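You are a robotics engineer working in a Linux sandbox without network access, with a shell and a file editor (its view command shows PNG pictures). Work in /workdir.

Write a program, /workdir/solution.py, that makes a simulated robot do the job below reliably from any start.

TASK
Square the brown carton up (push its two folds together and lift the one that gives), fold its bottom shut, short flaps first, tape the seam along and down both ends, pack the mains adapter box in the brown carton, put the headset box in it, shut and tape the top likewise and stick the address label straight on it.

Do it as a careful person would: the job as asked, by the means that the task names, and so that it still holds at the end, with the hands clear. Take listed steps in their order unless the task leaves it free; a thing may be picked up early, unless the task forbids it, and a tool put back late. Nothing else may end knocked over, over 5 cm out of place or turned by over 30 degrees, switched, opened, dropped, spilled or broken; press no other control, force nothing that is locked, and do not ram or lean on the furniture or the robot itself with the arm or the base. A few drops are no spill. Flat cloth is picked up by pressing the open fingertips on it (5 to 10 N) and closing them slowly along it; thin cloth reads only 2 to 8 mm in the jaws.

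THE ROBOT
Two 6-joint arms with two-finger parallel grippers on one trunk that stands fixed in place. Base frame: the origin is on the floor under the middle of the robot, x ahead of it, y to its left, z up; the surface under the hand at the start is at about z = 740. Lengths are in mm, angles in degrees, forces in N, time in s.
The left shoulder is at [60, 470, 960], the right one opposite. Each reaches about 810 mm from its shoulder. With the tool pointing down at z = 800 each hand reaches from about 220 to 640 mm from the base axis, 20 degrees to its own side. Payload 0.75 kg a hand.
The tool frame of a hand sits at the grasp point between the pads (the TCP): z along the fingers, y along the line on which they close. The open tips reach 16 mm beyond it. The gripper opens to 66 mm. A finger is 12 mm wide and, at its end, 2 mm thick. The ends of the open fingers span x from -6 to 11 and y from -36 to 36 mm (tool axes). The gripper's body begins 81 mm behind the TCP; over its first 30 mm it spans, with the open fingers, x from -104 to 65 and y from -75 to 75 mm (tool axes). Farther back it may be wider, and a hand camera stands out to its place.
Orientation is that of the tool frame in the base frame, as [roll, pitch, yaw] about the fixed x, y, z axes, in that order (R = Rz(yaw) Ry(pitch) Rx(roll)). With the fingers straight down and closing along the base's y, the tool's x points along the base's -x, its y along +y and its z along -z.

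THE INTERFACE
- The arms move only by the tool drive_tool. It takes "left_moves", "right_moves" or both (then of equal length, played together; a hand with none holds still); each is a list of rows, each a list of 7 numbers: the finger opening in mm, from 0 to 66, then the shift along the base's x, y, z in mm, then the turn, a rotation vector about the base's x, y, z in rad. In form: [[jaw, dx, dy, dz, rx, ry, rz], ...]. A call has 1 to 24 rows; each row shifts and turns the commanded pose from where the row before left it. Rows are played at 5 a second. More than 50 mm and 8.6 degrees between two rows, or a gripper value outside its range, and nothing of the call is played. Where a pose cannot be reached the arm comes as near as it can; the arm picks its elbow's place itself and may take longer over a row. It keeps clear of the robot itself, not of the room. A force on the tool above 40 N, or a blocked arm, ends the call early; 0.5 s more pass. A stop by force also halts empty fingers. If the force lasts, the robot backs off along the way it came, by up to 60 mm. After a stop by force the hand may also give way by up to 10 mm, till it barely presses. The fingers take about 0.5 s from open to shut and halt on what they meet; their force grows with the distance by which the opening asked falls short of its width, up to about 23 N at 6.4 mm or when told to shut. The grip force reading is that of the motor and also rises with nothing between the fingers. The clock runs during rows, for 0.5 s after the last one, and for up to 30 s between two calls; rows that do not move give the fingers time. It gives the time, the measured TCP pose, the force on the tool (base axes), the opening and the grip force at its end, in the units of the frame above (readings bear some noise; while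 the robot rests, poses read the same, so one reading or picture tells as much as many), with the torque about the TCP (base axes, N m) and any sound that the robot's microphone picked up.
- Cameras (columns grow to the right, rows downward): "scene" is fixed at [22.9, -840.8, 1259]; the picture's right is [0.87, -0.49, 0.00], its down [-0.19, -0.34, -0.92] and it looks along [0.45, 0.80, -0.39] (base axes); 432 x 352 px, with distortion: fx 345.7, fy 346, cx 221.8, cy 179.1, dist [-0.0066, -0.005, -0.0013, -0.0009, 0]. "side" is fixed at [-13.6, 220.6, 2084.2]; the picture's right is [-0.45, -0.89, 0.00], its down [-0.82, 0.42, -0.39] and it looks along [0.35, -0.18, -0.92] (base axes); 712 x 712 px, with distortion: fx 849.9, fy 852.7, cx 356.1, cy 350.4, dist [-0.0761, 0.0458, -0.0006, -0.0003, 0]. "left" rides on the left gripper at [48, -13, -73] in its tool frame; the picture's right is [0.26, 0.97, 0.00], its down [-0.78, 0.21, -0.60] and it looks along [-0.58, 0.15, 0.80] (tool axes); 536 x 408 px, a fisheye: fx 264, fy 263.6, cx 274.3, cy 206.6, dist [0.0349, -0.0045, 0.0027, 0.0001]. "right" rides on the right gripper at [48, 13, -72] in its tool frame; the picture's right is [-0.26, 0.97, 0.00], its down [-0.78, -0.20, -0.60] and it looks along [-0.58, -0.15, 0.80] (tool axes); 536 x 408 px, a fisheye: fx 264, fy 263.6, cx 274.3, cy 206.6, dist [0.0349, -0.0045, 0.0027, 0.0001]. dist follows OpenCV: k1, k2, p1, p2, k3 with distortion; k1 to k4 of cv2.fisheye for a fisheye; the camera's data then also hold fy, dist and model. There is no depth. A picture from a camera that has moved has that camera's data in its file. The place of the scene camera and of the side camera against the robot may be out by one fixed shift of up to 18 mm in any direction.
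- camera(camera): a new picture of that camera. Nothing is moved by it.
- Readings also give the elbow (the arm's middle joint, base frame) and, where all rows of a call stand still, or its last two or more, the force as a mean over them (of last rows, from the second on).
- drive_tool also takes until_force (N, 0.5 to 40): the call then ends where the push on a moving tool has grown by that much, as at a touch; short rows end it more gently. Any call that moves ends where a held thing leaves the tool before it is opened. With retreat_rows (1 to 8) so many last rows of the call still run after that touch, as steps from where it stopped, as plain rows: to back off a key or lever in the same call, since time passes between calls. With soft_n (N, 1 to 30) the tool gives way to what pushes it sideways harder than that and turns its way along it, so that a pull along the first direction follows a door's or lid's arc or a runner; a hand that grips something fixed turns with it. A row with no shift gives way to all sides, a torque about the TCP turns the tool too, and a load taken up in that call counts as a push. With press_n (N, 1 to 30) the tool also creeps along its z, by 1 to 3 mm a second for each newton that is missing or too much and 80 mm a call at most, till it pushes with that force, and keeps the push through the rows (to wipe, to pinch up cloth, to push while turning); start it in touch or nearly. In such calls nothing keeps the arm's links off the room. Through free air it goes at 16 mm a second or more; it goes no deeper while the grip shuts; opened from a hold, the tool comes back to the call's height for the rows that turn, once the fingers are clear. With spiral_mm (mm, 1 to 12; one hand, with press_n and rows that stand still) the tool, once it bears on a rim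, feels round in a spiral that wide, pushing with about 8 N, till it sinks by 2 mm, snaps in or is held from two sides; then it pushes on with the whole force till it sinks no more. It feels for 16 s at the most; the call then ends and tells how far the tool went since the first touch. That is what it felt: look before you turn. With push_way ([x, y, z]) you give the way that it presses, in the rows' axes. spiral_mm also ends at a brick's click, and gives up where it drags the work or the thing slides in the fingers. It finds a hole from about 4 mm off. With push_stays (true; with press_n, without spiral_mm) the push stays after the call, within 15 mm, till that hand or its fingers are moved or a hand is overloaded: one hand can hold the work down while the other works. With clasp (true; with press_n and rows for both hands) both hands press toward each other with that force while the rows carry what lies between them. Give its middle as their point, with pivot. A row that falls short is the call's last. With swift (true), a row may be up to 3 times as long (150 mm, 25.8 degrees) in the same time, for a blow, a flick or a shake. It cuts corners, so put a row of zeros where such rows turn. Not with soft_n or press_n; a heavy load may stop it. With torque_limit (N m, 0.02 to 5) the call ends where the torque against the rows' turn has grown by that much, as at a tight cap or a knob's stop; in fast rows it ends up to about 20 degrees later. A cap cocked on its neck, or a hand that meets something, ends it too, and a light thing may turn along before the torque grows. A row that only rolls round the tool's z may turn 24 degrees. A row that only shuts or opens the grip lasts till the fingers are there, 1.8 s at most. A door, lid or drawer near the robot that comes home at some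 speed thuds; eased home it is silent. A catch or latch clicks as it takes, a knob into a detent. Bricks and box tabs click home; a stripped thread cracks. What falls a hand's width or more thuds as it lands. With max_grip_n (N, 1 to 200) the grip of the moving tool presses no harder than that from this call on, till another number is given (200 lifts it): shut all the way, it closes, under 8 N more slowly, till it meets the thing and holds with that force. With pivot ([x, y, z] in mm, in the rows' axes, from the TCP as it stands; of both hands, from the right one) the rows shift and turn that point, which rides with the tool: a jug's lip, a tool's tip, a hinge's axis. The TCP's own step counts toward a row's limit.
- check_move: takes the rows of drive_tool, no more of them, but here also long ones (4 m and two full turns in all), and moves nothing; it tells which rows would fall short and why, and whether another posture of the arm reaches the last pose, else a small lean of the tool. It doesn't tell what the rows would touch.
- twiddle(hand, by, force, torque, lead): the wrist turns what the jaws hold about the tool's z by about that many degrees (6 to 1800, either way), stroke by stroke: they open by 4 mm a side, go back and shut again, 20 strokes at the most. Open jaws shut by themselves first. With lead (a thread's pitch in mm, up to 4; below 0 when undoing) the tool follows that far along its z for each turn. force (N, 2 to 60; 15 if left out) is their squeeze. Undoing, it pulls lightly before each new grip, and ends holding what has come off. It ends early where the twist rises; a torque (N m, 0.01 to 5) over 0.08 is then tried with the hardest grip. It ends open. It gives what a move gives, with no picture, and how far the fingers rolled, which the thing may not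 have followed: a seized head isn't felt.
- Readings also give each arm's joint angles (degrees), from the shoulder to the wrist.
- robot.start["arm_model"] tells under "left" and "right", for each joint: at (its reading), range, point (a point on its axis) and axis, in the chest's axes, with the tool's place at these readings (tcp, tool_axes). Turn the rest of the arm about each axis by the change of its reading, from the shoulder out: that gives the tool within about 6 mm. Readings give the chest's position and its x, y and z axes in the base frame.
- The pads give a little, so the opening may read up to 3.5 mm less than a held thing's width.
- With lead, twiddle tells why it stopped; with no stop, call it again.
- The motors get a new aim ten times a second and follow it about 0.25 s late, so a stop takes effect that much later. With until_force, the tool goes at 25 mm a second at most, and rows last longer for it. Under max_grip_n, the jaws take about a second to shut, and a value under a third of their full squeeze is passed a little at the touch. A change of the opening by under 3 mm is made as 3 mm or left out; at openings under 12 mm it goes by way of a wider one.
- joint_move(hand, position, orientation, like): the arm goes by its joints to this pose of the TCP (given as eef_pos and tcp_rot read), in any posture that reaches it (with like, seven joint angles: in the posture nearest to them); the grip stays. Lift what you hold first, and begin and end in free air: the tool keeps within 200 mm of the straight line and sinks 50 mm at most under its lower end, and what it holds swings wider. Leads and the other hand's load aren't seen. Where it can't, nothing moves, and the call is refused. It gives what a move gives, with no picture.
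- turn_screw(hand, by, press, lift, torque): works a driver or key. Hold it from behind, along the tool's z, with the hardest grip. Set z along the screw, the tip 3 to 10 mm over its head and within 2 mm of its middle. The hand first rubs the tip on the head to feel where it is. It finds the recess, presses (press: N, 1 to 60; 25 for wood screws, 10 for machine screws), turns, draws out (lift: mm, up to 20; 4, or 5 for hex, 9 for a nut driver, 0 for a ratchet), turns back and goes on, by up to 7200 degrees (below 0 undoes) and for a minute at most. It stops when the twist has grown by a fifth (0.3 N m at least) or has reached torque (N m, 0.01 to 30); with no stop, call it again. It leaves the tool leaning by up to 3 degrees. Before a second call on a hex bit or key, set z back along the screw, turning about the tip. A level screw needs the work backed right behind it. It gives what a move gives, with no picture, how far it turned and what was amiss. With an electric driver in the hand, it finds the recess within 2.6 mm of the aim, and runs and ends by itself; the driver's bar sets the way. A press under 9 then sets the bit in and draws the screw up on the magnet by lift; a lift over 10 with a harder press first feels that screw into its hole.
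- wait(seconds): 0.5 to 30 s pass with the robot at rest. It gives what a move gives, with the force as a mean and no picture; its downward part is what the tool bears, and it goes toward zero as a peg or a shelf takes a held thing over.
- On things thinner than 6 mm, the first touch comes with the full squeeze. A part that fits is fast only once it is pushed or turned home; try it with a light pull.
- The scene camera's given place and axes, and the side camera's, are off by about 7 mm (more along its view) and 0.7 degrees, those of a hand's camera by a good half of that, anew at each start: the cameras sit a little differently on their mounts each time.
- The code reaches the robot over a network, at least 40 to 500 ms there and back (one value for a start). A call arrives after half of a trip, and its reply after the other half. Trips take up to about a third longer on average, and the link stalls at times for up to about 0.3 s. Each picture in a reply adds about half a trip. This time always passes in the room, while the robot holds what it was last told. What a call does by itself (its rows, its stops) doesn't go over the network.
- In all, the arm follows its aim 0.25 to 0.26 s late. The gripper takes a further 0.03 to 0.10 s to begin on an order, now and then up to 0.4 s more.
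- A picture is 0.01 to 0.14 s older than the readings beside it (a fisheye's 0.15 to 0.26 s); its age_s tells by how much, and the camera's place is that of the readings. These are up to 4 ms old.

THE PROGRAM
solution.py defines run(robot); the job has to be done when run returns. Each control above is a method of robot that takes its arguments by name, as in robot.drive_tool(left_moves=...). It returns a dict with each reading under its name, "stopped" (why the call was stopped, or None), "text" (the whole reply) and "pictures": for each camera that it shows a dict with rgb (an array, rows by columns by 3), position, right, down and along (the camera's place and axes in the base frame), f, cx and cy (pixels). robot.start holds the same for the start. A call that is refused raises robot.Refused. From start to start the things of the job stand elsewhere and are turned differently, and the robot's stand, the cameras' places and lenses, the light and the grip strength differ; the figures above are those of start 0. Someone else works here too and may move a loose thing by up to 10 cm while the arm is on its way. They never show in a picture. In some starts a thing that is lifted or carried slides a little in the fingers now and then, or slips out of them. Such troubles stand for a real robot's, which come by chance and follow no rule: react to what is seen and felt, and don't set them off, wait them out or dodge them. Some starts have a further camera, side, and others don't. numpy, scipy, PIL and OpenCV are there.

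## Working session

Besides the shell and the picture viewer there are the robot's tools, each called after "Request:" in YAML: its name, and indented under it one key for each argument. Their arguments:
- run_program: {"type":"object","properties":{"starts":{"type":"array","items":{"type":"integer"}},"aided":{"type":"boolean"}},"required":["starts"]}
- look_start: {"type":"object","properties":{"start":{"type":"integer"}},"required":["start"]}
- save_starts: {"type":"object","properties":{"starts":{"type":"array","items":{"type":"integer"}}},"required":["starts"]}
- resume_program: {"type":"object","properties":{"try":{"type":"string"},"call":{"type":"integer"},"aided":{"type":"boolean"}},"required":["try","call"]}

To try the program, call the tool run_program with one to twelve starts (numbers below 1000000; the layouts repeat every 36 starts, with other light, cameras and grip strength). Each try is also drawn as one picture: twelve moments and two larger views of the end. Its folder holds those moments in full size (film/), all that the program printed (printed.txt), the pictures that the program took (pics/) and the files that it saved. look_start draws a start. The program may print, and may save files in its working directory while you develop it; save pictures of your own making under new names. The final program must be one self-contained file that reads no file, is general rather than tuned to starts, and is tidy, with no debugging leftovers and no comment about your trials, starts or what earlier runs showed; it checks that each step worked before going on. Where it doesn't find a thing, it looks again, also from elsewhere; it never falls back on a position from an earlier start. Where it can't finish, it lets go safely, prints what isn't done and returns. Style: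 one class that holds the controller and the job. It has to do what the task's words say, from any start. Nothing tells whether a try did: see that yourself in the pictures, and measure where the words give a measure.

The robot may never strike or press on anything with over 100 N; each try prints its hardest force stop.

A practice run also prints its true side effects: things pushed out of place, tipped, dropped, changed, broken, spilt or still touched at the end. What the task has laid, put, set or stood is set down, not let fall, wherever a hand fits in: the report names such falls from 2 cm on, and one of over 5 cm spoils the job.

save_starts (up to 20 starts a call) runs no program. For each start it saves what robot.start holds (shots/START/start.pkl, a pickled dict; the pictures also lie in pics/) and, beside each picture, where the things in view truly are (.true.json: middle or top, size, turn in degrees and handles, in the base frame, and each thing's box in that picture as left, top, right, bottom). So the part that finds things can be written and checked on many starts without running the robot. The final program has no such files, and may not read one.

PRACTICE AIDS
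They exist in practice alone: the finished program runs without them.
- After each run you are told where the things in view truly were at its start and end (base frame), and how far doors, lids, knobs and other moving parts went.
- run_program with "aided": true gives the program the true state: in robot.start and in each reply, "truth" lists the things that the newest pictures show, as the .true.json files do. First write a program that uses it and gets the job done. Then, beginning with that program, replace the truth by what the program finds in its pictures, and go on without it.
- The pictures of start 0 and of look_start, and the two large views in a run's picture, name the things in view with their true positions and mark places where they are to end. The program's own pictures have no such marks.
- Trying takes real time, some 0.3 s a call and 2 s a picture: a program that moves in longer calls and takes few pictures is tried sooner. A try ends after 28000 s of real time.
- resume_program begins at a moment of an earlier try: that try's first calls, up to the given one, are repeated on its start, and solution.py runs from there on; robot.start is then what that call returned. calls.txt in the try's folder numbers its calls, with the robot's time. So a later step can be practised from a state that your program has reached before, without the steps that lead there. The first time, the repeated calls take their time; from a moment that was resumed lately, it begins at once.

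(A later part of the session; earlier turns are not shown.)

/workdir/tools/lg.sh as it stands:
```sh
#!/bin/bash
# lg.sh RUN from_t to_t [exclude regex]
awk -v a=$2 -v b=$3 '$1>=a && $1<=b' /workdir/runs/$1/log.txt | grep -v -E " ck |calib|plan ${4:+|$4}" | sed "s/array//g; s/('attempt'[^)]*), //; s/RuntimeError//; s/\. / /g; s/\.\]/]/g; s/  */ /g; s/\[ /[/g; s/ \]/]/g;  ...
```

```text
truly, at the end (base frame, mm): brown carton middle [428.0, -67.0, 792.0], turned -49.0 degrees; mains adapter box middle [399.0, -148.0, 765.0], turned -50.0 degrees; address label middle [471.0, 153.0, 815.0], turned -108.0 degrees; brown carton left top flap middle [318.0, -62.0, 839.0], turned to 89.6 degrees (shut 90.0, open 0.0); brown carton front top flap middle [399.0, -92.0, 846.0], turned to 85.3 degrees (shut 90.0, open 0.0); blue tape gun middle [379.0, -418.0, 769.0], turned 12.0 degrees; brown carton back top flap middle [337.0, -140.0, 846.0], turned to 86.3 degrees (shut 90.0, open 0.0); brown carton left wall middle [294.0, -32.0, 792.0], turned to 92.0 degrees (shut 90.0, open 0.0); brown carton back wall middle [309.0, -165.0, 792.0], turned to 88.0 degrees (shut 90.0, open 0.0); brown carton right top flap middle [418.0, -170.0, 839.0], turned to 89.6 degrees (shut 90.0, open 0.0); brown carton back bottom flap middle [337.0, -140.0, 742.0], turned to 90.0 degrees (shut 90.0, open 0.0); brown carton right bottom flap middle [418.0, -170.0, 745.0], turned to 89.7 degrees (shut 90.0, open 0.0); brown carton right wall middle [442.0, -200.0, 792.0], turned to 92.0 degrees (shut 90.0, open 0.0); label feeder middle [495.0, 145.0, 777.0], turned -108.0 degrees; burnt heater middle [456.0, -719.0, 783.0], turned -90.0 degrees; scrap tray middle [316.0, -745.0, 755.0],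 turned -90.0 degrees
truly, parts that move: brown carton left bottom flap turns from 90 (shut) to 0 (open) degrees: 0 at the start, -0.5 to 103.5 on the way, 89.7 at the end; brown carton front bottom flap turns from 90 (shut) to 0 (open) degrees: 0 at the start, -7.6 to 90.3 on the way, 90 at the end; brown carton back bottom flap turns from 90 (shut) to 0 (open) degrees: 0 at the start, 0 to 90.3 on the way, 90 at the end; brown carton left wall turns from 90 (shut) to 0 (open) degrees: 2 at the start, 2 to 135 on the way, 92 at the end; brown carton right bottom flap turns from 90 (shut) to 0 (open) degrees: -0 at the start, -0.5 to 105.1 on the way, 89.7 at the end; brown carton back wall turns from 90 (shut) to 0 (open) degrees: 178 at the start, 45 to 178 on the way, 88 at the end; brown carton left top flap turns from 90 (shut) to 0 (open) degrees: 0 at the start, 0 to 106.8 on the way, 89.6 at the end; brown carton right wall turns from 90 (shut) to 0 (open) degrees: 2 at the start, 2 to 135 on the way, 92 at the end
FAIL shut and tape the top RuntimeError('a move was cut short (stopped in row 6 (left hand): the force on the tool passed its limit at 40 N (the re
FAIL shut and tape the top RuntimeError('a long flap is not between the fingers')
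FAIL shut and tape the top RuntimeError('a move was cut short (stopped in row 7 (right hand): the held thing left the tool; the commanded pose is n
given up

start 48: the program ran to its end; ended at 556 s after 271 calls; force stops 0; side effects: mo carton back bottom is still touched; mo gun is still touched; picture: runs/088_start48/film.png
truly, at the start (base frame, mm): brown carton middle [469.0, -239.0, 742.0], turned -99.0 degrees; mains adapter box middle [393.0, 15.0, 758.0], turned 46.0 degrees; brown carton inside top [425.0, -232.0, 818.0], turned -99.0 degrees; headset box middle [401.0, 141.0, 756.0], turned 1.0 degrees; address label middle [528.0, 111.0, 815.0], turned -96.0 degrees; brown carton back wall middle [447.0, -387.0, 751.0], turned to 178.0 degrees (shut 90.0, open 0.0); brown carton back bottom flap middle [359.0, -373.0, 751.0], turned to 0.0 degrees (shut 90.0, open 0.0); brown carton back top flap middle [534.0, -400.0, 751.0], turned to 0.0 degrees (shut 90.0, open 0.0); brown carton left wall middle [475.0, -204.0, 748.0], turned to 2.0 degrees (shut 90.0, open 0.0); brown carton front bottom flap middle [382.0, -225.0, 742.0], turned to 0.0 degrees (shut 90.0, open 0.0); brown carton left bottom flap middle [391.0, -191.0, 748.0], turned to 0.0 degrees (shut 90.0, open 0.0); brown carton front top flap middle [557.0, -252.0, 742.0], turned to 0.0 degrees (shut 90.0, open 0.0); brown carton left top flap middle [559.0, -217.0, 748.0], turned to 0.0 degrees (shut 90.0, open 0.0); leaflet middle [761.0, -268.0, 873.0], turned -101.0 degrees; blue tape gun middle [457.0, -643.0, 769.0], turned -6.0 degrees; label feeder middle [554.0, 109.0, 777.0], turned -96.0 degrees
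truly, at the end (base frame, mm): brown carton middle [340.0, -177.0, 866.0], turned -35.0 degrees; mains adapter box middle [499.0, 226.0, 758.0], turned -2.0 degrees; brown carton inside top [383.0, -114.0, 911.0], turned -35.0 degrees; headset box middle [628.0, 207.0, 756.0], turned -1.0 degrees; address label middle [528.0, 111.0, 815.0], turned -96.0 degrees; brown carton back bottom flap middle [400.0, -79.0, 917.0], turned to 90.3 degrees (shut 90.0, open 0.0); brown carton back wall middle [422.0, -48.0, 866.0], turned to 87.7 degrees (shut 90.0, open 0.0); blue tape gun middle [205.0, -3.0, 1025.0], turned -63.0 degrees; brown carton left bottom flap middle [321.0, -69.0, 913.0], turned to 90.0 degrees (shut 90.0, open 0.0); brown carton front bottom flap middle [361.0, -146.0, 917.0], turned to 90.2 degrees (shut 90.0, open 0.0); brown carton left wall middle [289.0, -49.0, 866.0], turned to 92.3 degrees (shut 90.0, open 0.0); brown carton right bottom flap middle [441.0, -156.0, 913.0], turned to 90.0 degrees (shut 90.0, open 0.0); brown carton back top flap middle [423.0, -46.0, 778.0], turned to -2.4 degrees (shut 90.0, open 0.0); brown carton right wall middle [473.0, -176.0, 866.0], turned to 92.3 degrees (shut 90.0, open 0.0); brown carton left top flap middle [289.0, -49.0, 781.0], turned to 0.0 degrees (shut 90.0, open 0.0); brown carton front top flap middle [341.0, -176.0, 778.0], turned to 3.2 degrees (shut 90.0, open 0.0)
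truly, parts that move: brown carton back wall turns from 90 (shut) to 0 (open) degrees: 178 at the start, 58.7 to 178 on the way, 87.7 at the end; brown carton back bottom flap turns from 90 (shut) to 0 (open) degrees: 0 at the start, 0 to 90.3 on the way, 90.3 at the end; brown carton back top flap turns from 90 (shut) to 0 (open) degrees: 0 at the start, -5.5 to 2 on the way, -2.4 at the end; brown carton left wall turns from 90 (shut) to 0 (open) degrees: 2 at the start, 2 to 121.3 on the way, 92.3 at the end; brown carton front bottom flap turns from 90 (shut) to 0 (open) degrees: 0 at the start, -7.1 to 90.3 on the way, 90.2 at the end; brown carton left bottom flap turns from 90 (shut) to 0 (open) degrees: 0 at the start, 0 to 104.8 on the way, 90 at the end; brown carton front top flap turns from 90 (shut) to 0 (open) degrees: 0 at the start, -1.4 to 6.7 on the way, 3.2 at the end; brown carton left top flap turns from 90 (shut) to 0 (open) degrees: 0 at the start, 0 to 0 on the way, 0 at the end
FAIL make room RuntimeError('the headset box is not between the fingers')
FAIL shut and tape the bottom RuntimeError('the roller does not meet the carton')
FAIL shut and tape the bottom RuntimeError('the roller does not meet the carton')
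given up

start 50: the program ran to its end; ended at 264 s after 148 calls; force stops 0; side effects: none; picture: runs/088_start50/film.png
truly, at the start (base frame, mm): brown carton middle [335.0, -227.0, 742.0], turned -102.0 degrees; mains adapter box middle [387.0, 124.0, 758.0], turned -84.0 degrees; brown carton inside top [292.0, -218.0, 818.0], turned -102.0 degrees; headset box middle [270.0, 43.0, 756.0], turned 168.0 degrees; address label middle [494.0, -21.0, 815.0], turned -104.0 degrees; label feeder middle [519.0, -28.0, 777.0], turned -104.0 degrees; brown carton back top flap middle [391.0, -392.0, 751.0], turned to 0.0 degrees (shut 90.0, open 0.0); brown carton back wall middle [304.0, -374.0, 751.0], turned to 178.0 degrees (shut 90.0, open 0.0); brown carton front top flap middle [422.0, -246.0, 742.0], turned to 0.0 degrees (shut 90.0, open 0.0); brown carton back bottom flap middle [218.0, -356.0, 751.0], turned to 0.0 degrees (shut 90.0, open 0.0); brown carton left bottom flap middle [260.0, -176.0, 748.0], turned to 0.0 degrees (shut 90.0, open 0.0); brown carton left wall middle [343.0, -193.0, 748.0], turned to 2.0 degrees (shut 90.0, open 0.0); brown carton left top flap middle [426.0, -211.0, 748.0], turned to 0.0 degrees (shut 90.0, open 0.0); brown carton front bottom flap middle [249.0, -209.0, 742.0], turned to 0.0 degrees (shut 90.0, open 0.0); blue tape gun middle [393.0, -618.0, 769.0], turned -15.0 degrees; leaflet middle [740.0, -379.0, 873.0], turned -98.0 degrees
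truly, at the end (base frame, mm): brown carton middle [282.0, -169.0, 866.0], turned -50.0 degrees; mains adapter box middle [439.0, 227.0, 758.0], turned -2.0 degrees; brown carton inside top [340.0, -119.0, 911.0], turned -50.0 degrees; headset box middle [423.0, 125.0, 756.0], turned -160.0 degrees; address label middle [494.0, -21.0, 815.0], turned -104.0 degrees; brown carton left bottom flap middle [287.0, -57.0, 937.0], turned to 51.8 degrees (shut 90.0, open 0.0); brown carton back bottom flap middle [400.0, -71.0, 955.0], turned to 0.6 degrees (shut 90.0, open 0.0); brown carton left wall middle [268.0, -34.0, 866.0], turned to 89.2 degrees (shut 90.0, open 0.0); brown carton front bottom flap middle [282.0, -168.0, 955.0], turned to 0.6 degrees (shut 90.0, open 0.0); brown carton back wall middle [400.0, -70.0, 866.0], turned to 90.8 degrees (shut 90.0, open 0.0); brown carton right bottom flap middle [394.0, -181.0, 937.0], turned to 52.1 degrees (shut 90.0, open 0.0); brown carton left top flap middle [268.0, -34.0, 782.0], turned to -0.1 degrees (shut 90.0, open 0.0); brown carton back top flap middle [400.0, -71.0, 778.0], turned to 0.4 degrees (shut 90.0, open 0.0); brown carton right wall middle [413.0, -205.0, 866.0], turned to 89.2 degrees (shut 90.0, open 0.0); brown carton front top flap middle [282.0, -168.0, 778.0], turned to 0.5 degrees (shut 90.0, open 0.0); label feeder middle [519.0, -28.0, 777.0], turned -104.0 degrees
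truly, parts that move: brown carton back top flap turns from 90 (shut) to 0 (open) degrees: 0 at the start, -1.2 to 0.4 on the way, 0.4 at the end; brown carton back wall turns from 90 (shut) to 0 (open) degrees: 178 at the start, 45 to 178 on the way, 90.8 at the end; brown carton front top flap turns from 90 (shut) to 0 (open) degrees: 0 at the start, 0 to 0.7 on the way, 0.5 at the end; brown carton back bottom flap turns from 90 (shut) to 0 (open) degrees: 0 at the start, 0 to 0.7 on the way, 0.6 at the end; brown carton left bottom flap turns from 90 (shut) to 0 (open) degrees: 0 at the start, -1.1 to 103.8 on the way, 51.8 at the end; brown carton left wall turns from 90 (shut) to 0 (open) degrees: 2 at the start, 2 to 135 on the way, 89.2 at the end; brown carton left top flap turns from 90 (shut) to 0 (open) degrees: 0 at the start, -0.1 to 0 on the way, -0.1 at the end; brown carton front bottom flap turns from 90 (shut) to 0 (open) degrees: 0 at the start, 0 to 1 on the way, 0.6 at the end
FAIL shut and tape the bottom RuntimeError('the carton has moved')
FAIL shut and tape the bottom RuntimeError('the carton has moved')
FAIL shut and tape the bottom RuntimeError('the carton has moved')
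given up

start 57: the program ran to its end; ended at 698 s after 333 calls; force stops 0; side effects: mains adapter box was let fall 4 cm into its place; picture: runs/088_start57/film.png
truly, at the start (base frame, mm): brown carton middle [332.0, -115.0, 742.0], turned -52.0 degrees; mains adapter box middle [267.0, 100.0, 758.0], turned 13.0 degrees; brown carton inside top [297.0, -142.0, 818.0], turned -52.0 degrees; headset box middle [315.0, 214.0, 756.0], turned 143.0 degrees; address label middle [446.0, 229.0, 815.0], turned -109.0 degrees; brown carton left wall middle [310.0, -87.0, 748.0], turned to 2.0 degrees (shut 90.0, open 0.0); brown carton left bottom flap middle [243.0, -140.0, 748.0], turned to 0.0 degrees (shut 90.0, open 0.0); brown carton front bottom flap middle [262.0, -170.0, 742.0], turned to 0.0 degrees (shut 90.0, open 0.0); brown carton left top flap middle [377.0, -34.0, 748.0], turned to 0.0 degrees (shut 90.0, open 0.0); brown carton front top flap middle [401.0, -59.0, 742.0], turned to 0.0 degrees (shut 90.0, open 0.0); brown carton back wall middle [425.0, -232.0, 751.0], turned to 178.0 degrees (shut 90.0, open 0.0); brown carton back bottom flap middle [355.0, -287.0, 751.0], turned to 0.0 degrees (shut 90.0, open 0.0); label feeder middle [471.0, 220.0, 777.0], turned -109.0 degrees; brown carton back top flap middle [495.0, -177.0, 751.0], turned to 0.0 degrees (shut 90.0, open 0.0); brown carton right wall middle [447.0, -260.0, 744.0], turned to 2.0 degrees (shut 90.0, open 0.0); brown carton right bottom flap middle [380.0, -312.0, 744.0], turned to -0.0 degrees (shut 90.0, open 0.0)
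truly, at the end (base frame, mm): brown carton middle [416.0, -63.0, 792.0], turned -85.0 degrees; mains adapter box middle [239.0, 327.0, 758.0], turned 167.0 degrees; brown carton inside top [340.0, -70.0, 748.0], turned -85.0 degrees; headset box middle [563.0, 325.0, 756.0], turned 177.0 degrees; address label middle [446.0, 229.0, 815.0], turned -109.0 degrees; brown carton right top flap middle [350.0, -179.0, 877.0], turned to -1.0 degrees (shut 90.0, open 0.0); label feeder middle [471.0, 220.0, 777.0], turned -109.0 degrees; brown carton left top flap middle [329.0, 44.0, 877.0], turned to -0.1 degrees (shut 90.0, open 0.0); brown carton back top flap middle [256.0, -73.0, 881.0], turned to -10.1 degrees (shut 90.0, open 0.0); brown carton right wall middle [350.0, -179.0, 792.0], turned to 92.1 degrees (shut 90.0, open 0.0); brown carton left wall middle [329.0, 44.0, 792.0], turned to 92.1 degrees (shut 90.0, open 0.0); brown carton front top flap middle [423.0, -62.0, 881.0], turned to -10.2 degrees (shut 90.0, open 0.0); brown carton back wall middle [263.0, -72.0, 792.0], turned to 87.9 degrees (shut 90.0, open 0.0); brown carton right bottom flap middle [348.0, -141.0, 746.0], turned to 89.8 degrees (shut 90.0, open 0.0); brown carton left bottom flap middle [331.0, 6.0, 745.0], turned to 89.8 degrees (shut 90.0, open 0.0); brown carton back bottom flap middle [301.0, -68.0, 742.0], turned to 90.1 degrees (shut 90.0, open 0.0)
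truly, parts that move: brown carton left wall turns from 90 (shut) to 0 (open) degrees: 2 at the start, 2 to 135 on the way, 92.1 at the end; brown carton left bottom flap turns from 90 (shut) to 0 (open) degrees: 0 at the start, -0.8 to 104.4 on the way, 89.8 at the end; brown carton front bottom flap turns from 90 (shut) to 0 (open) degrees: 0 at the start, -10.2 to 90.3 on the way, 90.1 at the end; brown carton left top flap turns from 90 (shut) to 0 (open) degrees: 0 at the start, -0.1 to 0 on the way, -0.1 at the end; brown carton front top flap turns from 90 (shut) to 0 (open) degrees: 0 at the start, -10.2 to 7.4 on the way, -10.2 at the end; brown carton back wall turns from 90 (shut) to 0 (open) degrees: 178 at the start, 45 to 178 on the way, 87.9 at the end; brown carton back bottom flap turns from 90 (shut) to 0 (open) degrees: 0 at the start, 0 to 90.3 on the way, 90.1 at the end; brown carton back top flap turns from 90 (shut) to 0 (open) degrees: 0 at the start, -10.1 to 1.3 on the way, -10.1 at the end
FAIL shut and tape the bottom RuntimeError('the roller does not meet the carton')
FAIL pack the mains adapter box RuntimeError('a move was cut short (stopped in row 5 (left hand): the held thing left the tool; the commanded pose is no
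FAIL pack the mains adapter box RuntimeError('a move was cut short (stopped in row 6 (left hand): the held thing left the tool; the commanded pose is no
given up

start 59: the program ran to its end; ended at 348 s after 166 calls; force stops 1, the hardest at 40 N; side effects: mo carton left bottom is still touched; mo carton back bottom is still touched; mo carton front bottom is still touched; picture: runs/088_start59/film.png
truly, at the start (base frame, mm): brown carton middle [365.0, -170.0, 742.0], turned -50.0 degrees; mains adapter box middle [310.0, 62.0, 758.0], turned 65.0 degrees; brown carton inside top [331.0, -199.0, 818.0], turned -50.0 degrees; headset box middle [433.0, 92.0, 756.0], turned 99.0 degrees; address label middle [547.0, 20.0, 815.0], turned -88.0 degrees; brown carton front bottom flap middle [297.0, -228.0, 742.0], turned to 0.0 degrees (shut 90.0, open 0.0); brown carton left bottom flap middle [278.0, -198.0, 748.0], turned to 0.0 degrees (shut 90.0, open 0.0); brown carton back bottom flap middle [394.0, -342.0, 751.0], turned to 0.0 degrees (shut 90.0, open 0.0); brown carton left wall middle [343.0, -144.0, 748.0], turned to 2.0 degrees (shut 90.0, open 0.0); brown carton back wall middle [462.0, -285.0, 751.0], turned to 178.0 degrees (shut 90.0, open 0.0); brown carton left top flap middle [408.0, -89.0, 748.0], turned to 0.0 degrees (shut 90.0, open 0.0); brown carton right bottom flap middle [420.0, -367.0, 744.0], turned to -0.0 degrees (shut 90.0, open 0.0); brown carton right wall middle [485.0, -312.0, 744.0], turned to 2.0 degrees (shut 90.0, open 0.0); label feeder middle [573.0, 20.0, 777.0], turned -88.0 degrees; brown carton front top flap middle [433.0, -113.0, 742.0], turned to 0.0 degrees (shut 90.0, open 0.0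); brown carton back top flap middle [530.0, -228.0, 751.0], turned to 0.0 degrees (shut 90.0, open 0.0)
truly, at the end (base frame, mm): brown carton middle [103.0, -164.0, 1008.0], turned -19.0 degrees; mains adapter box middle [484.0, 209.0, 758.0], turned 179.0 degrees; headset box middle [586.0, 191.0, 756.0], turned 65.0 degrees; address label middle [547.0, 20.0, 815.0], turned -88.0 degrees; brown carton front bottom flap middle [168.0, -199.0, 1057.0], turned to 2.7 degrees (shut 90.0, open 0.0); brown carton back bottom flap middle [238.0, -64.0, 1067.0], turned to -0.3 degrees (shut 90.0, open 0.0); brown carton left bottom flap middle [144.0, -109.0, 1115.0], turned to 58.4 degrees (shut 90.0, open 0.0); brown carton back wall middle [174.0, -28.0, 1018.0], turned to 91.5 degrees (shut 90.0, open 0.0); brown carton left wall middle [79.0, -75.0, 1105.0], turned to 88.5 degrees (shut 90.0, open 0.0); brown carton left top flap middle [18.0, -40.0, 1057.0], turned to 1.0 degrees (shut 90.0, open 0.0); brown carton back top flap middle [113.0, 14.0, 969.0], turned to -8.2 degrees (shut 90.0, open 0.0); brown carton right bottom flap middle [231.0, -139.0, 985.0], turned to 55.0 degrees (shut 90.0, open 0.0); brown carton front top flap middle [40.0, -127.0, 958.0], turned to 0.7 degrees (shut 90.0, open 0.0); brown carton right wall middle [198.0, -117.0, 920.0], turned to 88.5 degrees (shut 90.0, open 0.0); brown carton right top flap middle [137.0, -82.0, 872.0], turned to -0.9 degrees (shut 90.0, open 0.0)
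truly, parts that move: brown carton front bottom flap turns from 90 (shut) to 0 (open) degrees: 0 at the start, -10.9 to 2.9 on the way, 2.7 at the end; brown carton left bottom flap turns from 90 (shut) to 0 (open) degrees: 0 at the start, 0 to 108.9 on the way, 58.4 at the end; brown carton back bottom flap turns from 90 (shut) to 0 (open) degrees: 0 at the start, -0.9 to 44.9 on the way, -0.3 at the end; brown carton left wall turns from 90 (shut) to 0 (open) degrees: 2 at the start, 2 to 135 on the way, 88.5 at the end; brown carton back wall turns from 90 (shut) to 0 (open) degrees: 178 at the start, 45 to 178 on the way, 91.5 at the end; brown carton left top flap turns from 90 (shut) to 0 (open) degrees: 0 at the start, -0.1 to 6.6 on the way, 1 at the end; brown carton right bottom flap turns from 90 (shut) to 0 (open) degrees: -0 at the start, -0 to 109.5 on the way, 55 at the end; brown carton right wall turns from 90 (shut) to 0 (open) degrees: 2 at the start, 2 to 135 on the way, 88.5 at the end
FAIL shut and tape the bottom RuntimeError('the carton has moved')
FAIL shut and tape the bottom RuntimeError('a move was cut short (stopped in row 3 (right hand): the force on the tool passed its limit at 40 N (the r
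FAIL recover RuntimeError('the carton does not look as it should')
given up

start 67: the program ran to its end; ended at 262 s after 157 calls; force stops 0; side effects: mo carton left bottom is still touched; mo carton front top is still touched; picture: runs/088_start67/film.png
truly, at the start (base frame, mm): brown carton middle [470.0, -58.0, 742.0], turned -83.0 degrees; mains adapter box middle [414.0, 166.0, 758.0], turned 102.0 degrees; brown carton inside top [426.0, -63.0, 818.0], turned -83.0 degrees; headset box middle [563.0, 151.0, 756.0], turned 62.0 degrees; address label middle [690.0, 248.0, 815.0], turned -77.0 degrees; brown carton front bottom flap middle [382.0, -68.0, 742.0], turned to 0.0 degrees (shut 90.0, open 0.0); brown carton left bottom flap middle [382.0, -33.0, 748.0], turned to 0.0 degrees (shut 90.0, open 0.0); brown carton back bottom flap middle [400.0, -217.0, 751.0], turned to 0.0 degrees (shut 90.0, open 0.0); brown carton left wall middle [466.0, -23.0, 748.0], turned to 2.0 degrees (shut 90.0, open 0.0); brown carton back wall middle [488.0, -207.0, 751.0], turned to 178.0 degrees (shut 90.0, open 0.0); brown carton right bottom flap middle [408.0, -251.0, 744.0], turned to -0.0 degrees (shut 90.0, open 0.0); brown carton right wall middle [492.0, -242.0, 744.0], turned to 2.0 degrees (shut 90.0, open 0.0); brown carton front top flap middle [559.0, -47.0, 742.0], turned to 0.0 degrees (shut 90.0, open 0.0); brown carton left top flap middle [551.0, -13.0, 748.0], turned to 0.0 degrees (shut 90.0, open 0.0); brown carton back top flap middle [576.0, -196.0, 751.0], turned to 0.0 degrees (shut 90.0, open 0.0); blue tape gun middle [539.0, -453.0, 769.0], turned 31.0 degrees
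truly, at the end (base frame, mm): brown carton middle [271.0, -164.0, 862.0], turned -6.0 degrees; mains adapter box middle [384.0, 295.0, 758.0], turned 111.0 degrees; headset box middle [463.0, 337.0, 756.0], turned -48.0 degrees; address label middle [690.0, 248.0, 815.0], turned -77.0 degrees; brown carton left bottom flap middle [298.0, -147.0, 1002.0], turned to 30.6 degrees (shut 90.0, open 0.0); brown carton left wall middle [239.0, -96.0, 974.0], turned to 88.6 degrees (shut 90.0, open 0.0); brown carton back bottom flap middle [402.0, -99.0, 961.0], turned to 2.5 degrees (shut 90.0, open 0.0); brown carton right bottom flap middle [405.0, -152.0, 864.0], turned to 50.7 degrees (shut 90.0, open 0.0); brown carton back wall middle [351.0, -44.0, 914.0], turned to 91.4 degrees (shut 90.0, open 0.0); brown carton left top flap middle [191.0, -44.0, 927.0], turned to 1.3 degrees (shut 90.0, open 0.0); brown carton back top flap middle [303.0, 15.0, 868.0], turned to -8.5 degrees (shut 90.0, open 0.0); brown carton front bottom flap middle [322.0, -219.0, 910.0], turned to -1.0 degrees (shut 90.0, open 0.0); brown carton right top flap middle [336.0, -60.0, 754.0], turned to -5.5 degrees (shut 90.0, open 0.0); brown carton front top flap middle [223.0, -106.0, 816.0], turned to 7.8 degrees (shut 90.0, open 0.0); blue tape gun middle [539.0, -453.0, 769.0], turned 31.0 degrees; leaflet middle [908.0, -56.0, 873.0], turned -86.0 degrees
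truly, parts that move: brown carton front bottom flap turns from 90 (shut) to 0 (open) degrees: 0 at the start, -6.3 to 0.3 on the way, -1 at the end; brown carton left bottom flap turns from 90 (shut) to 0 (open) degrees: 0 at the start, -6.9 to 102.9 on the way, 30.6 at the end; brown carton back bottom flap turns from 90 (shut) to 0 (open) degrees: 0 at the start, 0 to 23.3 on the way, 2.5 at the end; brown carton left wall turns from 90 (shut) to 0 (open) degrees: 2 at the start, 2 to 135 on the way, 88.6 at the end; brown carton back wall turns from 90 (shut) to 0 (open) degrees: 178 at the start, 45 to 178 on the way, 91.4 at the end; brown carton right bottom flap turns from 90 (shut) to 0 (open) degrees: -0 at the start, -0 to 103.4 on the way, 50.7 at the end; brown carton right wall turns from 90 (shut) to 0 (open) degrees: 2 at the start, 2 to 135 on the way, 88.6 at the end; brown carton front top flap turns from 90 (shut) to 0 (open) degrees: 0 at the start, -1.1 to 7.8 on the way, 7.8 at the end
FAIL shut and tape the bottom RuntimeError('the carton has moved')
FAIL recover RuntimeError('the carton does not look as it should')
FAIL shut and tape the bottom RuntimeError('the carton has moved')
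given up

start 71: the program ran to its end; ended at 206 s after 65 calls; force stops 3, the hardest at 55 N; side effects: none; picture: runs/088_start71/film.png
truly, at the start (base frame, mm): brown carton middle [280.0, -78.0, 742.0], turned -63.0 degrees; mains adapter box middle [240.0, 166.0, 758.0], turned 102.0 degrees; brown carton inside top [240.0, -98.0, 818.0], turned -63.0 degrees; headset box middle [332.0, 241.0, 756.0], turned -96.0 degrees; address label middle [426.0, 222.0, 815.0], turned -81.0 degrees; label feeder middle [452.0, 226.0, 777.0], turned -81.0 degrees; brown carton left wall middle [264.0, -47.0, 748.0], turned to 2.0 degrees (shut 90.0, open 0.0); brown carton left top flap middle [339.0, -8.0, 748.0], turned to 0.0 degrees (shut 90.0, open 0.0); brown carton front top flap middle [359.0, -37.0, 742.0], turned to 0.0 degrees (shut 90.0, open 0.0); brown carton left bottom flap middle [188.0, -86.0, 748.0], turned to 0.0 degrees (shut 90.0, open 0.0); brown carton front bottom flap middle [201.0, -119.0, 742.0], turned to 0.0 degrees (shut 90.0, open 0.0); brown carton back wall middle [349.0, -211.0, 751.0], turned to 178.0 degrees (shut 90.0, open 0.0); brown carton back top flap middle [428.0, -170.0, 751.0], turned to 0.0 degrees (shut 90.0, open 0.0); brown carton back bottom flap middle [270.0, -252.0, 751.0], turned to 0.0 degrees (shut 90.0, open 0.0); brown carton right top flap middle [440.0, -203.0, 744.0], turned to -0.0 degrees (shut 90.0, open 0.0); leaflet middle [672.0, -54.0, 873.0], turned -87.0 degrees
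truly, at the end (base frame, mm): brown carton middle [280.0, -78.0, 742.0], turned -63.0 degrees; mains adapter box middle [360.0, 350.0, 758.0], turned -46.0 degrees; brown carton inside top [240.0, -98.0, 818.0], turned -63.0 degrees; headset box middle [342.0, 238.0, 756.0], turned -96.0 degrees; address label middle [426.0, 221.0, 815.0], turned -80.0 degrees; label feeder middle [452.0, 225.0, 777.0], turned -80.0 degrees; brown carton back bottom flap middle [270.0, -252.0, 751.0], turned to 0.0 degrees (shut 90.0, open 0.0); brown carton left top flap middle [339.0, -8.0, 748.0], turned to 0.0 degrees (shut 90.0, open 0.0); brown carton back wall middle [349.0, -211.0, 751.0], turned to 178.0 degrees (shut 90.0, open 0.0); brown carton front bottom flap middle [201.0, -119.0, 742.0], turned to 0.0 degrees (shut 90.0, open 0.0); brown carton front top flap middle [359.0, -37.0, 742.0], turned to 0.0 degrees (shut 90.0, open 0.0); blue tape gun middle [361.0, -417.0, 769.0], turned 9.0 degrees; brown carton left bottom flap middle [188.0, -86.0, 748.0], turned to 0.0 degrees (shut 90.0, open 0.0); brown carton left wall middle [264.0, -47.0, 748.0], turned to 2.0 degrees (shut 90.0, open 0.0); brown carton back top flap middle [428.0, -170.0, 751.0], turned to 0.0 degrees (shut 90.0, open 0.0); brown carton right top flap middle [440.0, -203.0, 744.0], turned to -0.0 degrees (shut 90.0, open 0.0)
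truly, parts that move: brown carton left wall turns from 90 (shut) to 0 (open) degrees: 2 at the start, 2 to 2 on the way, 2 at the end; brown carton left top flap turns from 90 (shut) to 0 (open) degrees: 0 at the start, 0 to 0 on the way, 0 at the end; brown carton front top flap turns from 90 (shut) to 0 (open) degrees: 0 at the start, 0 to 0 on the way, 0 at the end; brown carton left bottom flap turns from 90 (shut) to 0 (open) degrees: 0 at the start, 0 to 0 on the way, 0 at the end; brown carton front bottom flap turns from 90 (shut) to 0 (open) degrees: 0 at the start, 0 to 0 on the way, 0 at the end; brown carton back wall turns from 90 (shut) to 0 (open) degrees: 178 at the start, 178 to 178 on the way, 178 at the end; brown carton back top flap turns from 90 (shut) to 0 (open) degrees: 0 at the start, 0 to 0 on the way, 0 at the end; brown carton back bottom flap turns from 90 (shut) to 0 (open) degrees: 0 at the start, 0 to 0 on the way, 0 at the end
FAIL make room RuntimeError('a move was cut short (stopped in row 4 (left hand): the force on the tool passed its limit at 46 N (the re
FAIL make room RuntimeError('a move was cut short (stopped in row 3 (left hand): the force on the tool passed its limit at 55 N (the re
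FAIL make room RuntimeError('a move was cut short (stopped in row 3 (left hand): the force on the tool passed its limit at 50 N (the re
given up

start 94: the program ran to its end; ended at 375 s after 180 calls; force stops 0; side effects: mo carton is still touched; mo carton back is still touched; mo carton left is still touched; mo carton back bottom is still touched; picture: runs/088_start94/film.png
truly, at the start (base frame, mm): brown carton middle [394.0, -227.0, 742.0], turned -75.0 degrees; mains adapter box middle [349.0, 101.0, 758.0], turned 153.0 degrees; brown carton inside top [351.0, -238.0, 818.0], turned -75.0 degrees; headset box middle [454.0, -26.0, 756.0], turned -113.0 degrees; address label middle [570.0, 36.0, 815.0], turned -80.0 degrees; brown carton left wall middle [385.0, -193.0, 748.0], turned to 2.0 degrees (shut 90.0, open 0.0); brown carton left bottom flap middle [302.0, -215.0, 748.0], turned to 0.0 degrees (shut 90.0, open 0.0); brown carton front bottom flap middle [308.0, -250.0, 742.0], turned to 0.0 degrees (shut 90.0, open 0.0); brown carton back wall middle [432.0, -371.0, 751.0], turned to 178.0 degrees (shut 90.0, open 0.0); brown carton back bottom flap middle [347.0, -394.0, 751.0], turned to 0.0 degrees (shut 90.0, open 0.0); brown carton left top flap middle [467.0, -171.0, 748.0], turned to 0.0 degrees (shut 90.0, open 0.0); label feeder middle [596.0, 40.0, 777.0], turned -80.0 degrees; brown carton front top flap middle [479.0, -204.0, 742.0], turned to 0.0 degrees (shut 90.0, open 0.0); brown carton right wall middle [442.0, -406.0, 744.0], turned to 2.0 degrees (shut 90.0, open 0.0); brown carton right bottom flap middle [360.0, -427.0, 744.0], turned to -0.0 degrees (shut 90.0, open 0.0); brown carton back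 top flap middle [518.0, -348.0, 751.0], turned to 0.0 degrees (shut 90.0, open 0.0)
truly, at the end (base frame, mm): brown carton middle [253.0, -256.0, 866.0], turned -45.0 degrees; mains adapter box middle [499.0, 197.0, 758.0], turned 87.0 degrees; brown carton inside top [307.0, -201.0, 909.0], turned -45.0 degrees; headset box middle [579.0, 213.0, 756.0], turned 85.0 degrees; address label middle [570.0, 36.0, 815.0], turned -80.0 degrees; brown carton back bottom flap middle [343.0, -155.0, 947.0], turned to 31.5 degrees (shut 90.0, open 0.0); brown carton right bottom flap middle [357.0, -252.0, 918.0], turned to 80.7 degrees (shut 90.0, open 0.0); brown carton back wall middle [356.0, -142.0, 864.0], turned to 87.5 degrees (shut 90.0, open 0.0); brown carton right wall middle [384.0, -277.0, 865.0], turned to 92.5 degrees (shut 90.0, open 0.0); brown carton left bottom flap middle [253.0, -146.0, 913.0], turned to 88.3 degrees (shut 90.0, open 0.0); brown carton back top flap middle [363.0, -135.0, 777.0], turned to -16.8 degrees (shut 90.0, open 0.0); brown carton front bottom flap middle [253.0, -256.0, 954.0], turned to -1.1 degrees (shut 90.0, open 0.0); brown carton left wall middle [225.0, -120.0, 865.0], turned to 92.5 degrees (shut 90.0, open 0.0); brown carton right top flap middle [384.0, -278.0, 780.0], turned to -0.3 degrees (shut 90.0, open 0.0); brown carton front top flap middle [257.0, -252.0, 777.0], turned to 10.0 degrees (shut 90.0, open 0.0); brown carton left top flap middle [224.0, -121.0, 780.0], turned to 0.0 degrees (shut 90.0, open 0.0)
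truly, parts that move: brown carton left wall turns from 90 (shut) to 0 (open) degrees: 2 at the start, 2 to 135 on the way, 92.5 at the end; brown carton left bottom flap turns from 90 (shut) to 0 (open) degrees: 0 at the start, -0.1 to 101.1 on the way, 88.3 at the end; brown carton front bottom flap turns from 90 (shut) to 0 (open) degrees: 0 at the start, -9.7 to 0.6 on the way, -1.1 at the end; brown carton back wall turns from 90 (shut) to 0 (open) degrees: 178 at the start, 45 to 178 on the way, 87.5 at the end; brown carton back bottom flap turns from 90 (shut) to 0 (open) degrees: 0 at the start, 0 to 45.9 on the way, 31.5 at the end; brown carton left top flap turns from 90 (shut) to 0 (open) degrees: 0 at the start, 0 to 0 on the way, 0 at the end; brown carton front top flap turns from 90 (shut) to 0 (open) degrees: 0 at the start, -1.1 to 12.9 on the way, 10 at the end; brown carton right wall turns from 90 (shut) to 0 (open) degrees: 2 at the start, 2 to 135 on the way, 92.5 at the end
FAIL make room RuntimeError('the mains adapter box is not between the fingers')
FAIL shut and tape the bottom RuntimeError('the carton has moved')
FAIL shut and tape the bottom RuntimeError('the carton has moved')
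given up
```

```bash
cd /workdir; for r in 50 59 67 94; do echo == $r; t=$(grep " ck 5 " runs/088_start$r/log.txt | awk '{print $1}'); W=170 tools/lg.sh 088_start$r $((t-1)) $((t+45)) | head -17; done
```

```text
== 50
 244 look [341 -123 -50 89 -0 56 2 57] err [1 1 0.6] z866 lb52 rb52 lw89 fit (255, 0.92)
 246 L997 l tip[-139 70 107] lag[1 1 1] F[10 -1 1] g35.6 
 247 glance take [343 -128 -50 89 -1 55 2 57] err [2.7 -4.8 0] was [1 1 0.6] (49, 0.46) lb52 rb52 lw89
 247 FAIL shut and tape the bottom ('the carton has moved') [('shut_and_tape', 1443), ('fold_long_flaps', 997), ('take', 988), ('glance', 797), ('expect', 342)] call 126
 247 fail [340.1 -123.6 -50.5] z866 tilt 90 lb52 rb52 lw89 
 252 look [341 -123 -50 89 -0 56 2 57] err [1.3 0.8 0.6] z866 lb52 rb52 lw89 fit (250, 0.92)
 254 L997 l tip[-137 70 106] lag[-1 2 2] F[9 -2 1] g35.6 
 255 glance take [343 -128 -51 89 -0 55 2 57] err [2.4 -4.3 -0] was [1.3 0.8 0.6] (51, 0.47) lb52 rb52 lw89
 255 FAIL shut and tape the bottom ('the carton has moved') [('shut_and_tape', 1443), ('fold_long_flaps', 997), ('take', 988), ('glance', 797), ('expect', 342)] call 136
 255 fail [340.1 -123.6 -50.5] z866 tilt 90 lb52 rb52 lw89 
 261 look [341 -123 -50 89 -0 56 2 57] err [0.8 0.8 0.6] z866 lb52 rb52 lw89 fit (252, 0.91)
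 262 L997 l tip[-137 72 106] lag[-1 -1 2] F[9 -2 1] g35.6 
 264 glance take [341 -128 -51 89 -0 55 2 57] err [1.3 -4.3 -0.3] was [0.8 0.8 0.6] (51, 0.49) lb52 rb52 lw89
 264 FAIL shut and tape the bottom ('the carton has moved') [('shut_and_tape', 1443), ('fold_long_flaps', 997), ('take', 988), ('glance', 797), ('expect', 342)] call 146
 264 fail [340.1 -123.6 -50.5] z866 tilt 90 lb52 rb52 lw89 
 264 end cpu 45 MB 199
== 59
 249 look [346 -98 -42 89 -1 56 2 57] err [2.9 -0.4 -0.7] z866 lb52 rb56 lw90 fit (240, 0.94)
 252 L997 l tip[-139 70 107] lag[1 2 1] F[8 -4 1] g35.9 
 253 glance take [344 -100 -42 89 -1 56 1 57] err [1.3 -2.2 -1.1] was [2.9 -0.4 -0.7] (67, 0.61) lb52 rb56 lw90
 258 L997 l tip[-85 75 48] lag[1 -1 1] F[-7 2 0] g2.3 
 261 L998 r tip[-20 7 92] lag[-3 -1 3] F[-1 -8 -1] g65.8 
 262 L999 r tip[-33 9 29] lag[2 -3 1] F[1 1 4] g65.8 
 266 L1000 r tip[-33 8 -25] lag[30 -2 -10] F[-8 3 14] g63.7 
 268 L1001 l tip[-80 43 33] lag[-4 2 4] F[0 3 8] g2.6 
 271 L1002 r tip[48 -15 60] lag[1 -1 1] F[-1 1 -4] g50.4 
 272 L1003 r tip[139 -27 116] lag[-2 0 4] F[-4 -7 -2] g50.4 
 276 L1004 l tip[-84 11 2] lag[0 -5 2] F[-4 2 23] g44.7 
 280 L1007 r tip[55 36 108] lag[0 -1 2] F[-2 -13 -5] g0.0 
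 282 L1008 r tip[55 36 43] lag[0 -1 2] F[1 7 5] g0.0 
 284 L1009 r tip[53 35 -8] lag[2 0 11] F[2 7 16] g0.0 
 287 L1012 l tip[-139 13 86] lag[1 0 1] F[6 -4 -1] g47.1 
 289 L1014 l tip[-114 -80 106] lag[1 4 2] F[-7 8 -2] g36.1 
 291 glance take [313 -141 -43 91 -1 90 91 90] err [4.8 -1.1 1.4] was [36 40.2 1.9] (84, 0.56) bb26 lb88 rb78 bt-17 lw92
== 67
 197 look [457 -102 -50 89 1 56 1 54] err [0.6 0.5 0.4] z866 lb51 rb52 lw89 fit (228, 0.91)
 199 L997 l tip[-137 73 108] lag[-1 0 0] F[10 0 0] g35.5 
 200 glance take [457 -103 -50 88 -0 54 0 54] err [0.4 -0.6 0.4] was [0.6 0.5 0.4] (76, 0.84) lb51 rb52 lw89
 203 L997 l tip[-83 74 53] lag[-1 0 -4] F[-10 0 0] g2.6 
 206 L998 r tip[-20 5 95] lag[-2 1 0] F[-1 -12 -5] g65.9 
 207 L999 r tip[-29 6 30] lag[-1 0 0] F[1 1 3] g65.9 
 210 L1000 r tip[-33 9 -18] lag[31 -3 -17] F[-7 3 16] g62.4 
 212 L1001 l tip[-80 60 49] lag[-4 -16 -12] F[-4 5 17] g13.1 
 214 L1002 r tip[50 -17 62] lag[-1 0 -1] F[0 -1 -5] g49.6 
 216 L1003 r tip[141 -26 120] lag[-4 -1 1] F[-6 -11 -4] g49.6 
 219 L1004 l tip[-85 20 -2] lag[1 -14 6] F[0 3 21] g45.8 
 223 L1007 r tip[54 36 112] lag[1 -1 -2] F[-2 -13 -5] g0.0 
 224 L1008 r tip[54 38 70] lag[1 -3 -25] F[2 8 20] g0.0 
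 227 L1009 r tip[51 35 -5] lag[4 0 8] F[-3 -8 15] g0.0 
 229 L1012 l tip[-138 17 83] lag[0 -4 4] F[7 -1 -1] g46.4 
 231 L1014 l tip[-114 -74 113] lag[1 -1 -4] F[-8 4 -1] g36.2 
 232 glance take [327 -196 -7 89 1 90 90 90] err [17.6 -60.7 20.9] was [147.7 32.1 -22.6] (18, 0.13) lb45 rb57 bt-8 lw88
== 94
 295 look [366 -97 -46 90 -1 56 1 56] err [3.4 0.5 0.3] z866 lb51 rb54 lw90 fit (235, 0.91)
 298 L997 l tip[-137 73 107] lag[-1 0 1] F[9 -1 2] g36.0 
 299 glance take [364 -96 -46 89 -0 56 1 56] err [1.2 1.4 0.3] was [3.4 0.5 0.3] (60, 0.68) lb51 rb54 lw90
 303 L997 l tip[-83 76 49] lag[-1 -1 0] F[-7 2 0] g2.5 
 306 L998 r tip[-22 7 93] lag[-1 -1 2] F[-1 -8 -2] g66.0 
 308 L999 r tip[-32 6 28] lag[2 0 2] F[-1 0 3] g66.0 
 311 L1000 r tip[-35 8 -17] lag[32 -2 -18] F[-11 5 16] g62.0 
 314 L1001 l tip[-80 44 34] lag[-4 0 3] F[2 3 7] g2.5 
 316 L1002 r tip[49 -15 61] lag[0 -1 0] F[0 1 -4] g49.9 
 318 L1003 r tip[140 -27 118] lag[-3 0 2] F[-3 -7 -3] g49.9 
 321 L1004 l tip[-82 15 2] lag[-2 -9 2] F[-3 1 23] g45.0 
 325 L1007 r tip[55 35 109] lag[0 0 1] F[-2 -13 -5] g0.0 
 327 L1008 r tip[54 34 47] lag[1 1 -2] F[2 13 4] g0.0 
 330 L1009 r tip[52 34 -10] lag[3 1 13] F[1 7 10] g0.0 
 332 L1012 l tip[-137 13 86] lag[0 0 1] F[7 -3 0] g47.1 
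 334 L1014 l tip[-115 -76 110] lag[1 0 -1] F[-7 6 -2] g36.3 
 335 glance take [343 -127 -36 87 -0 90 89 90] err [12.7 11.5 10.2] was [34 41.6 0.3] (55, 0.42) bb28 lb88 rb79 bt-17 ft12 lw92
```

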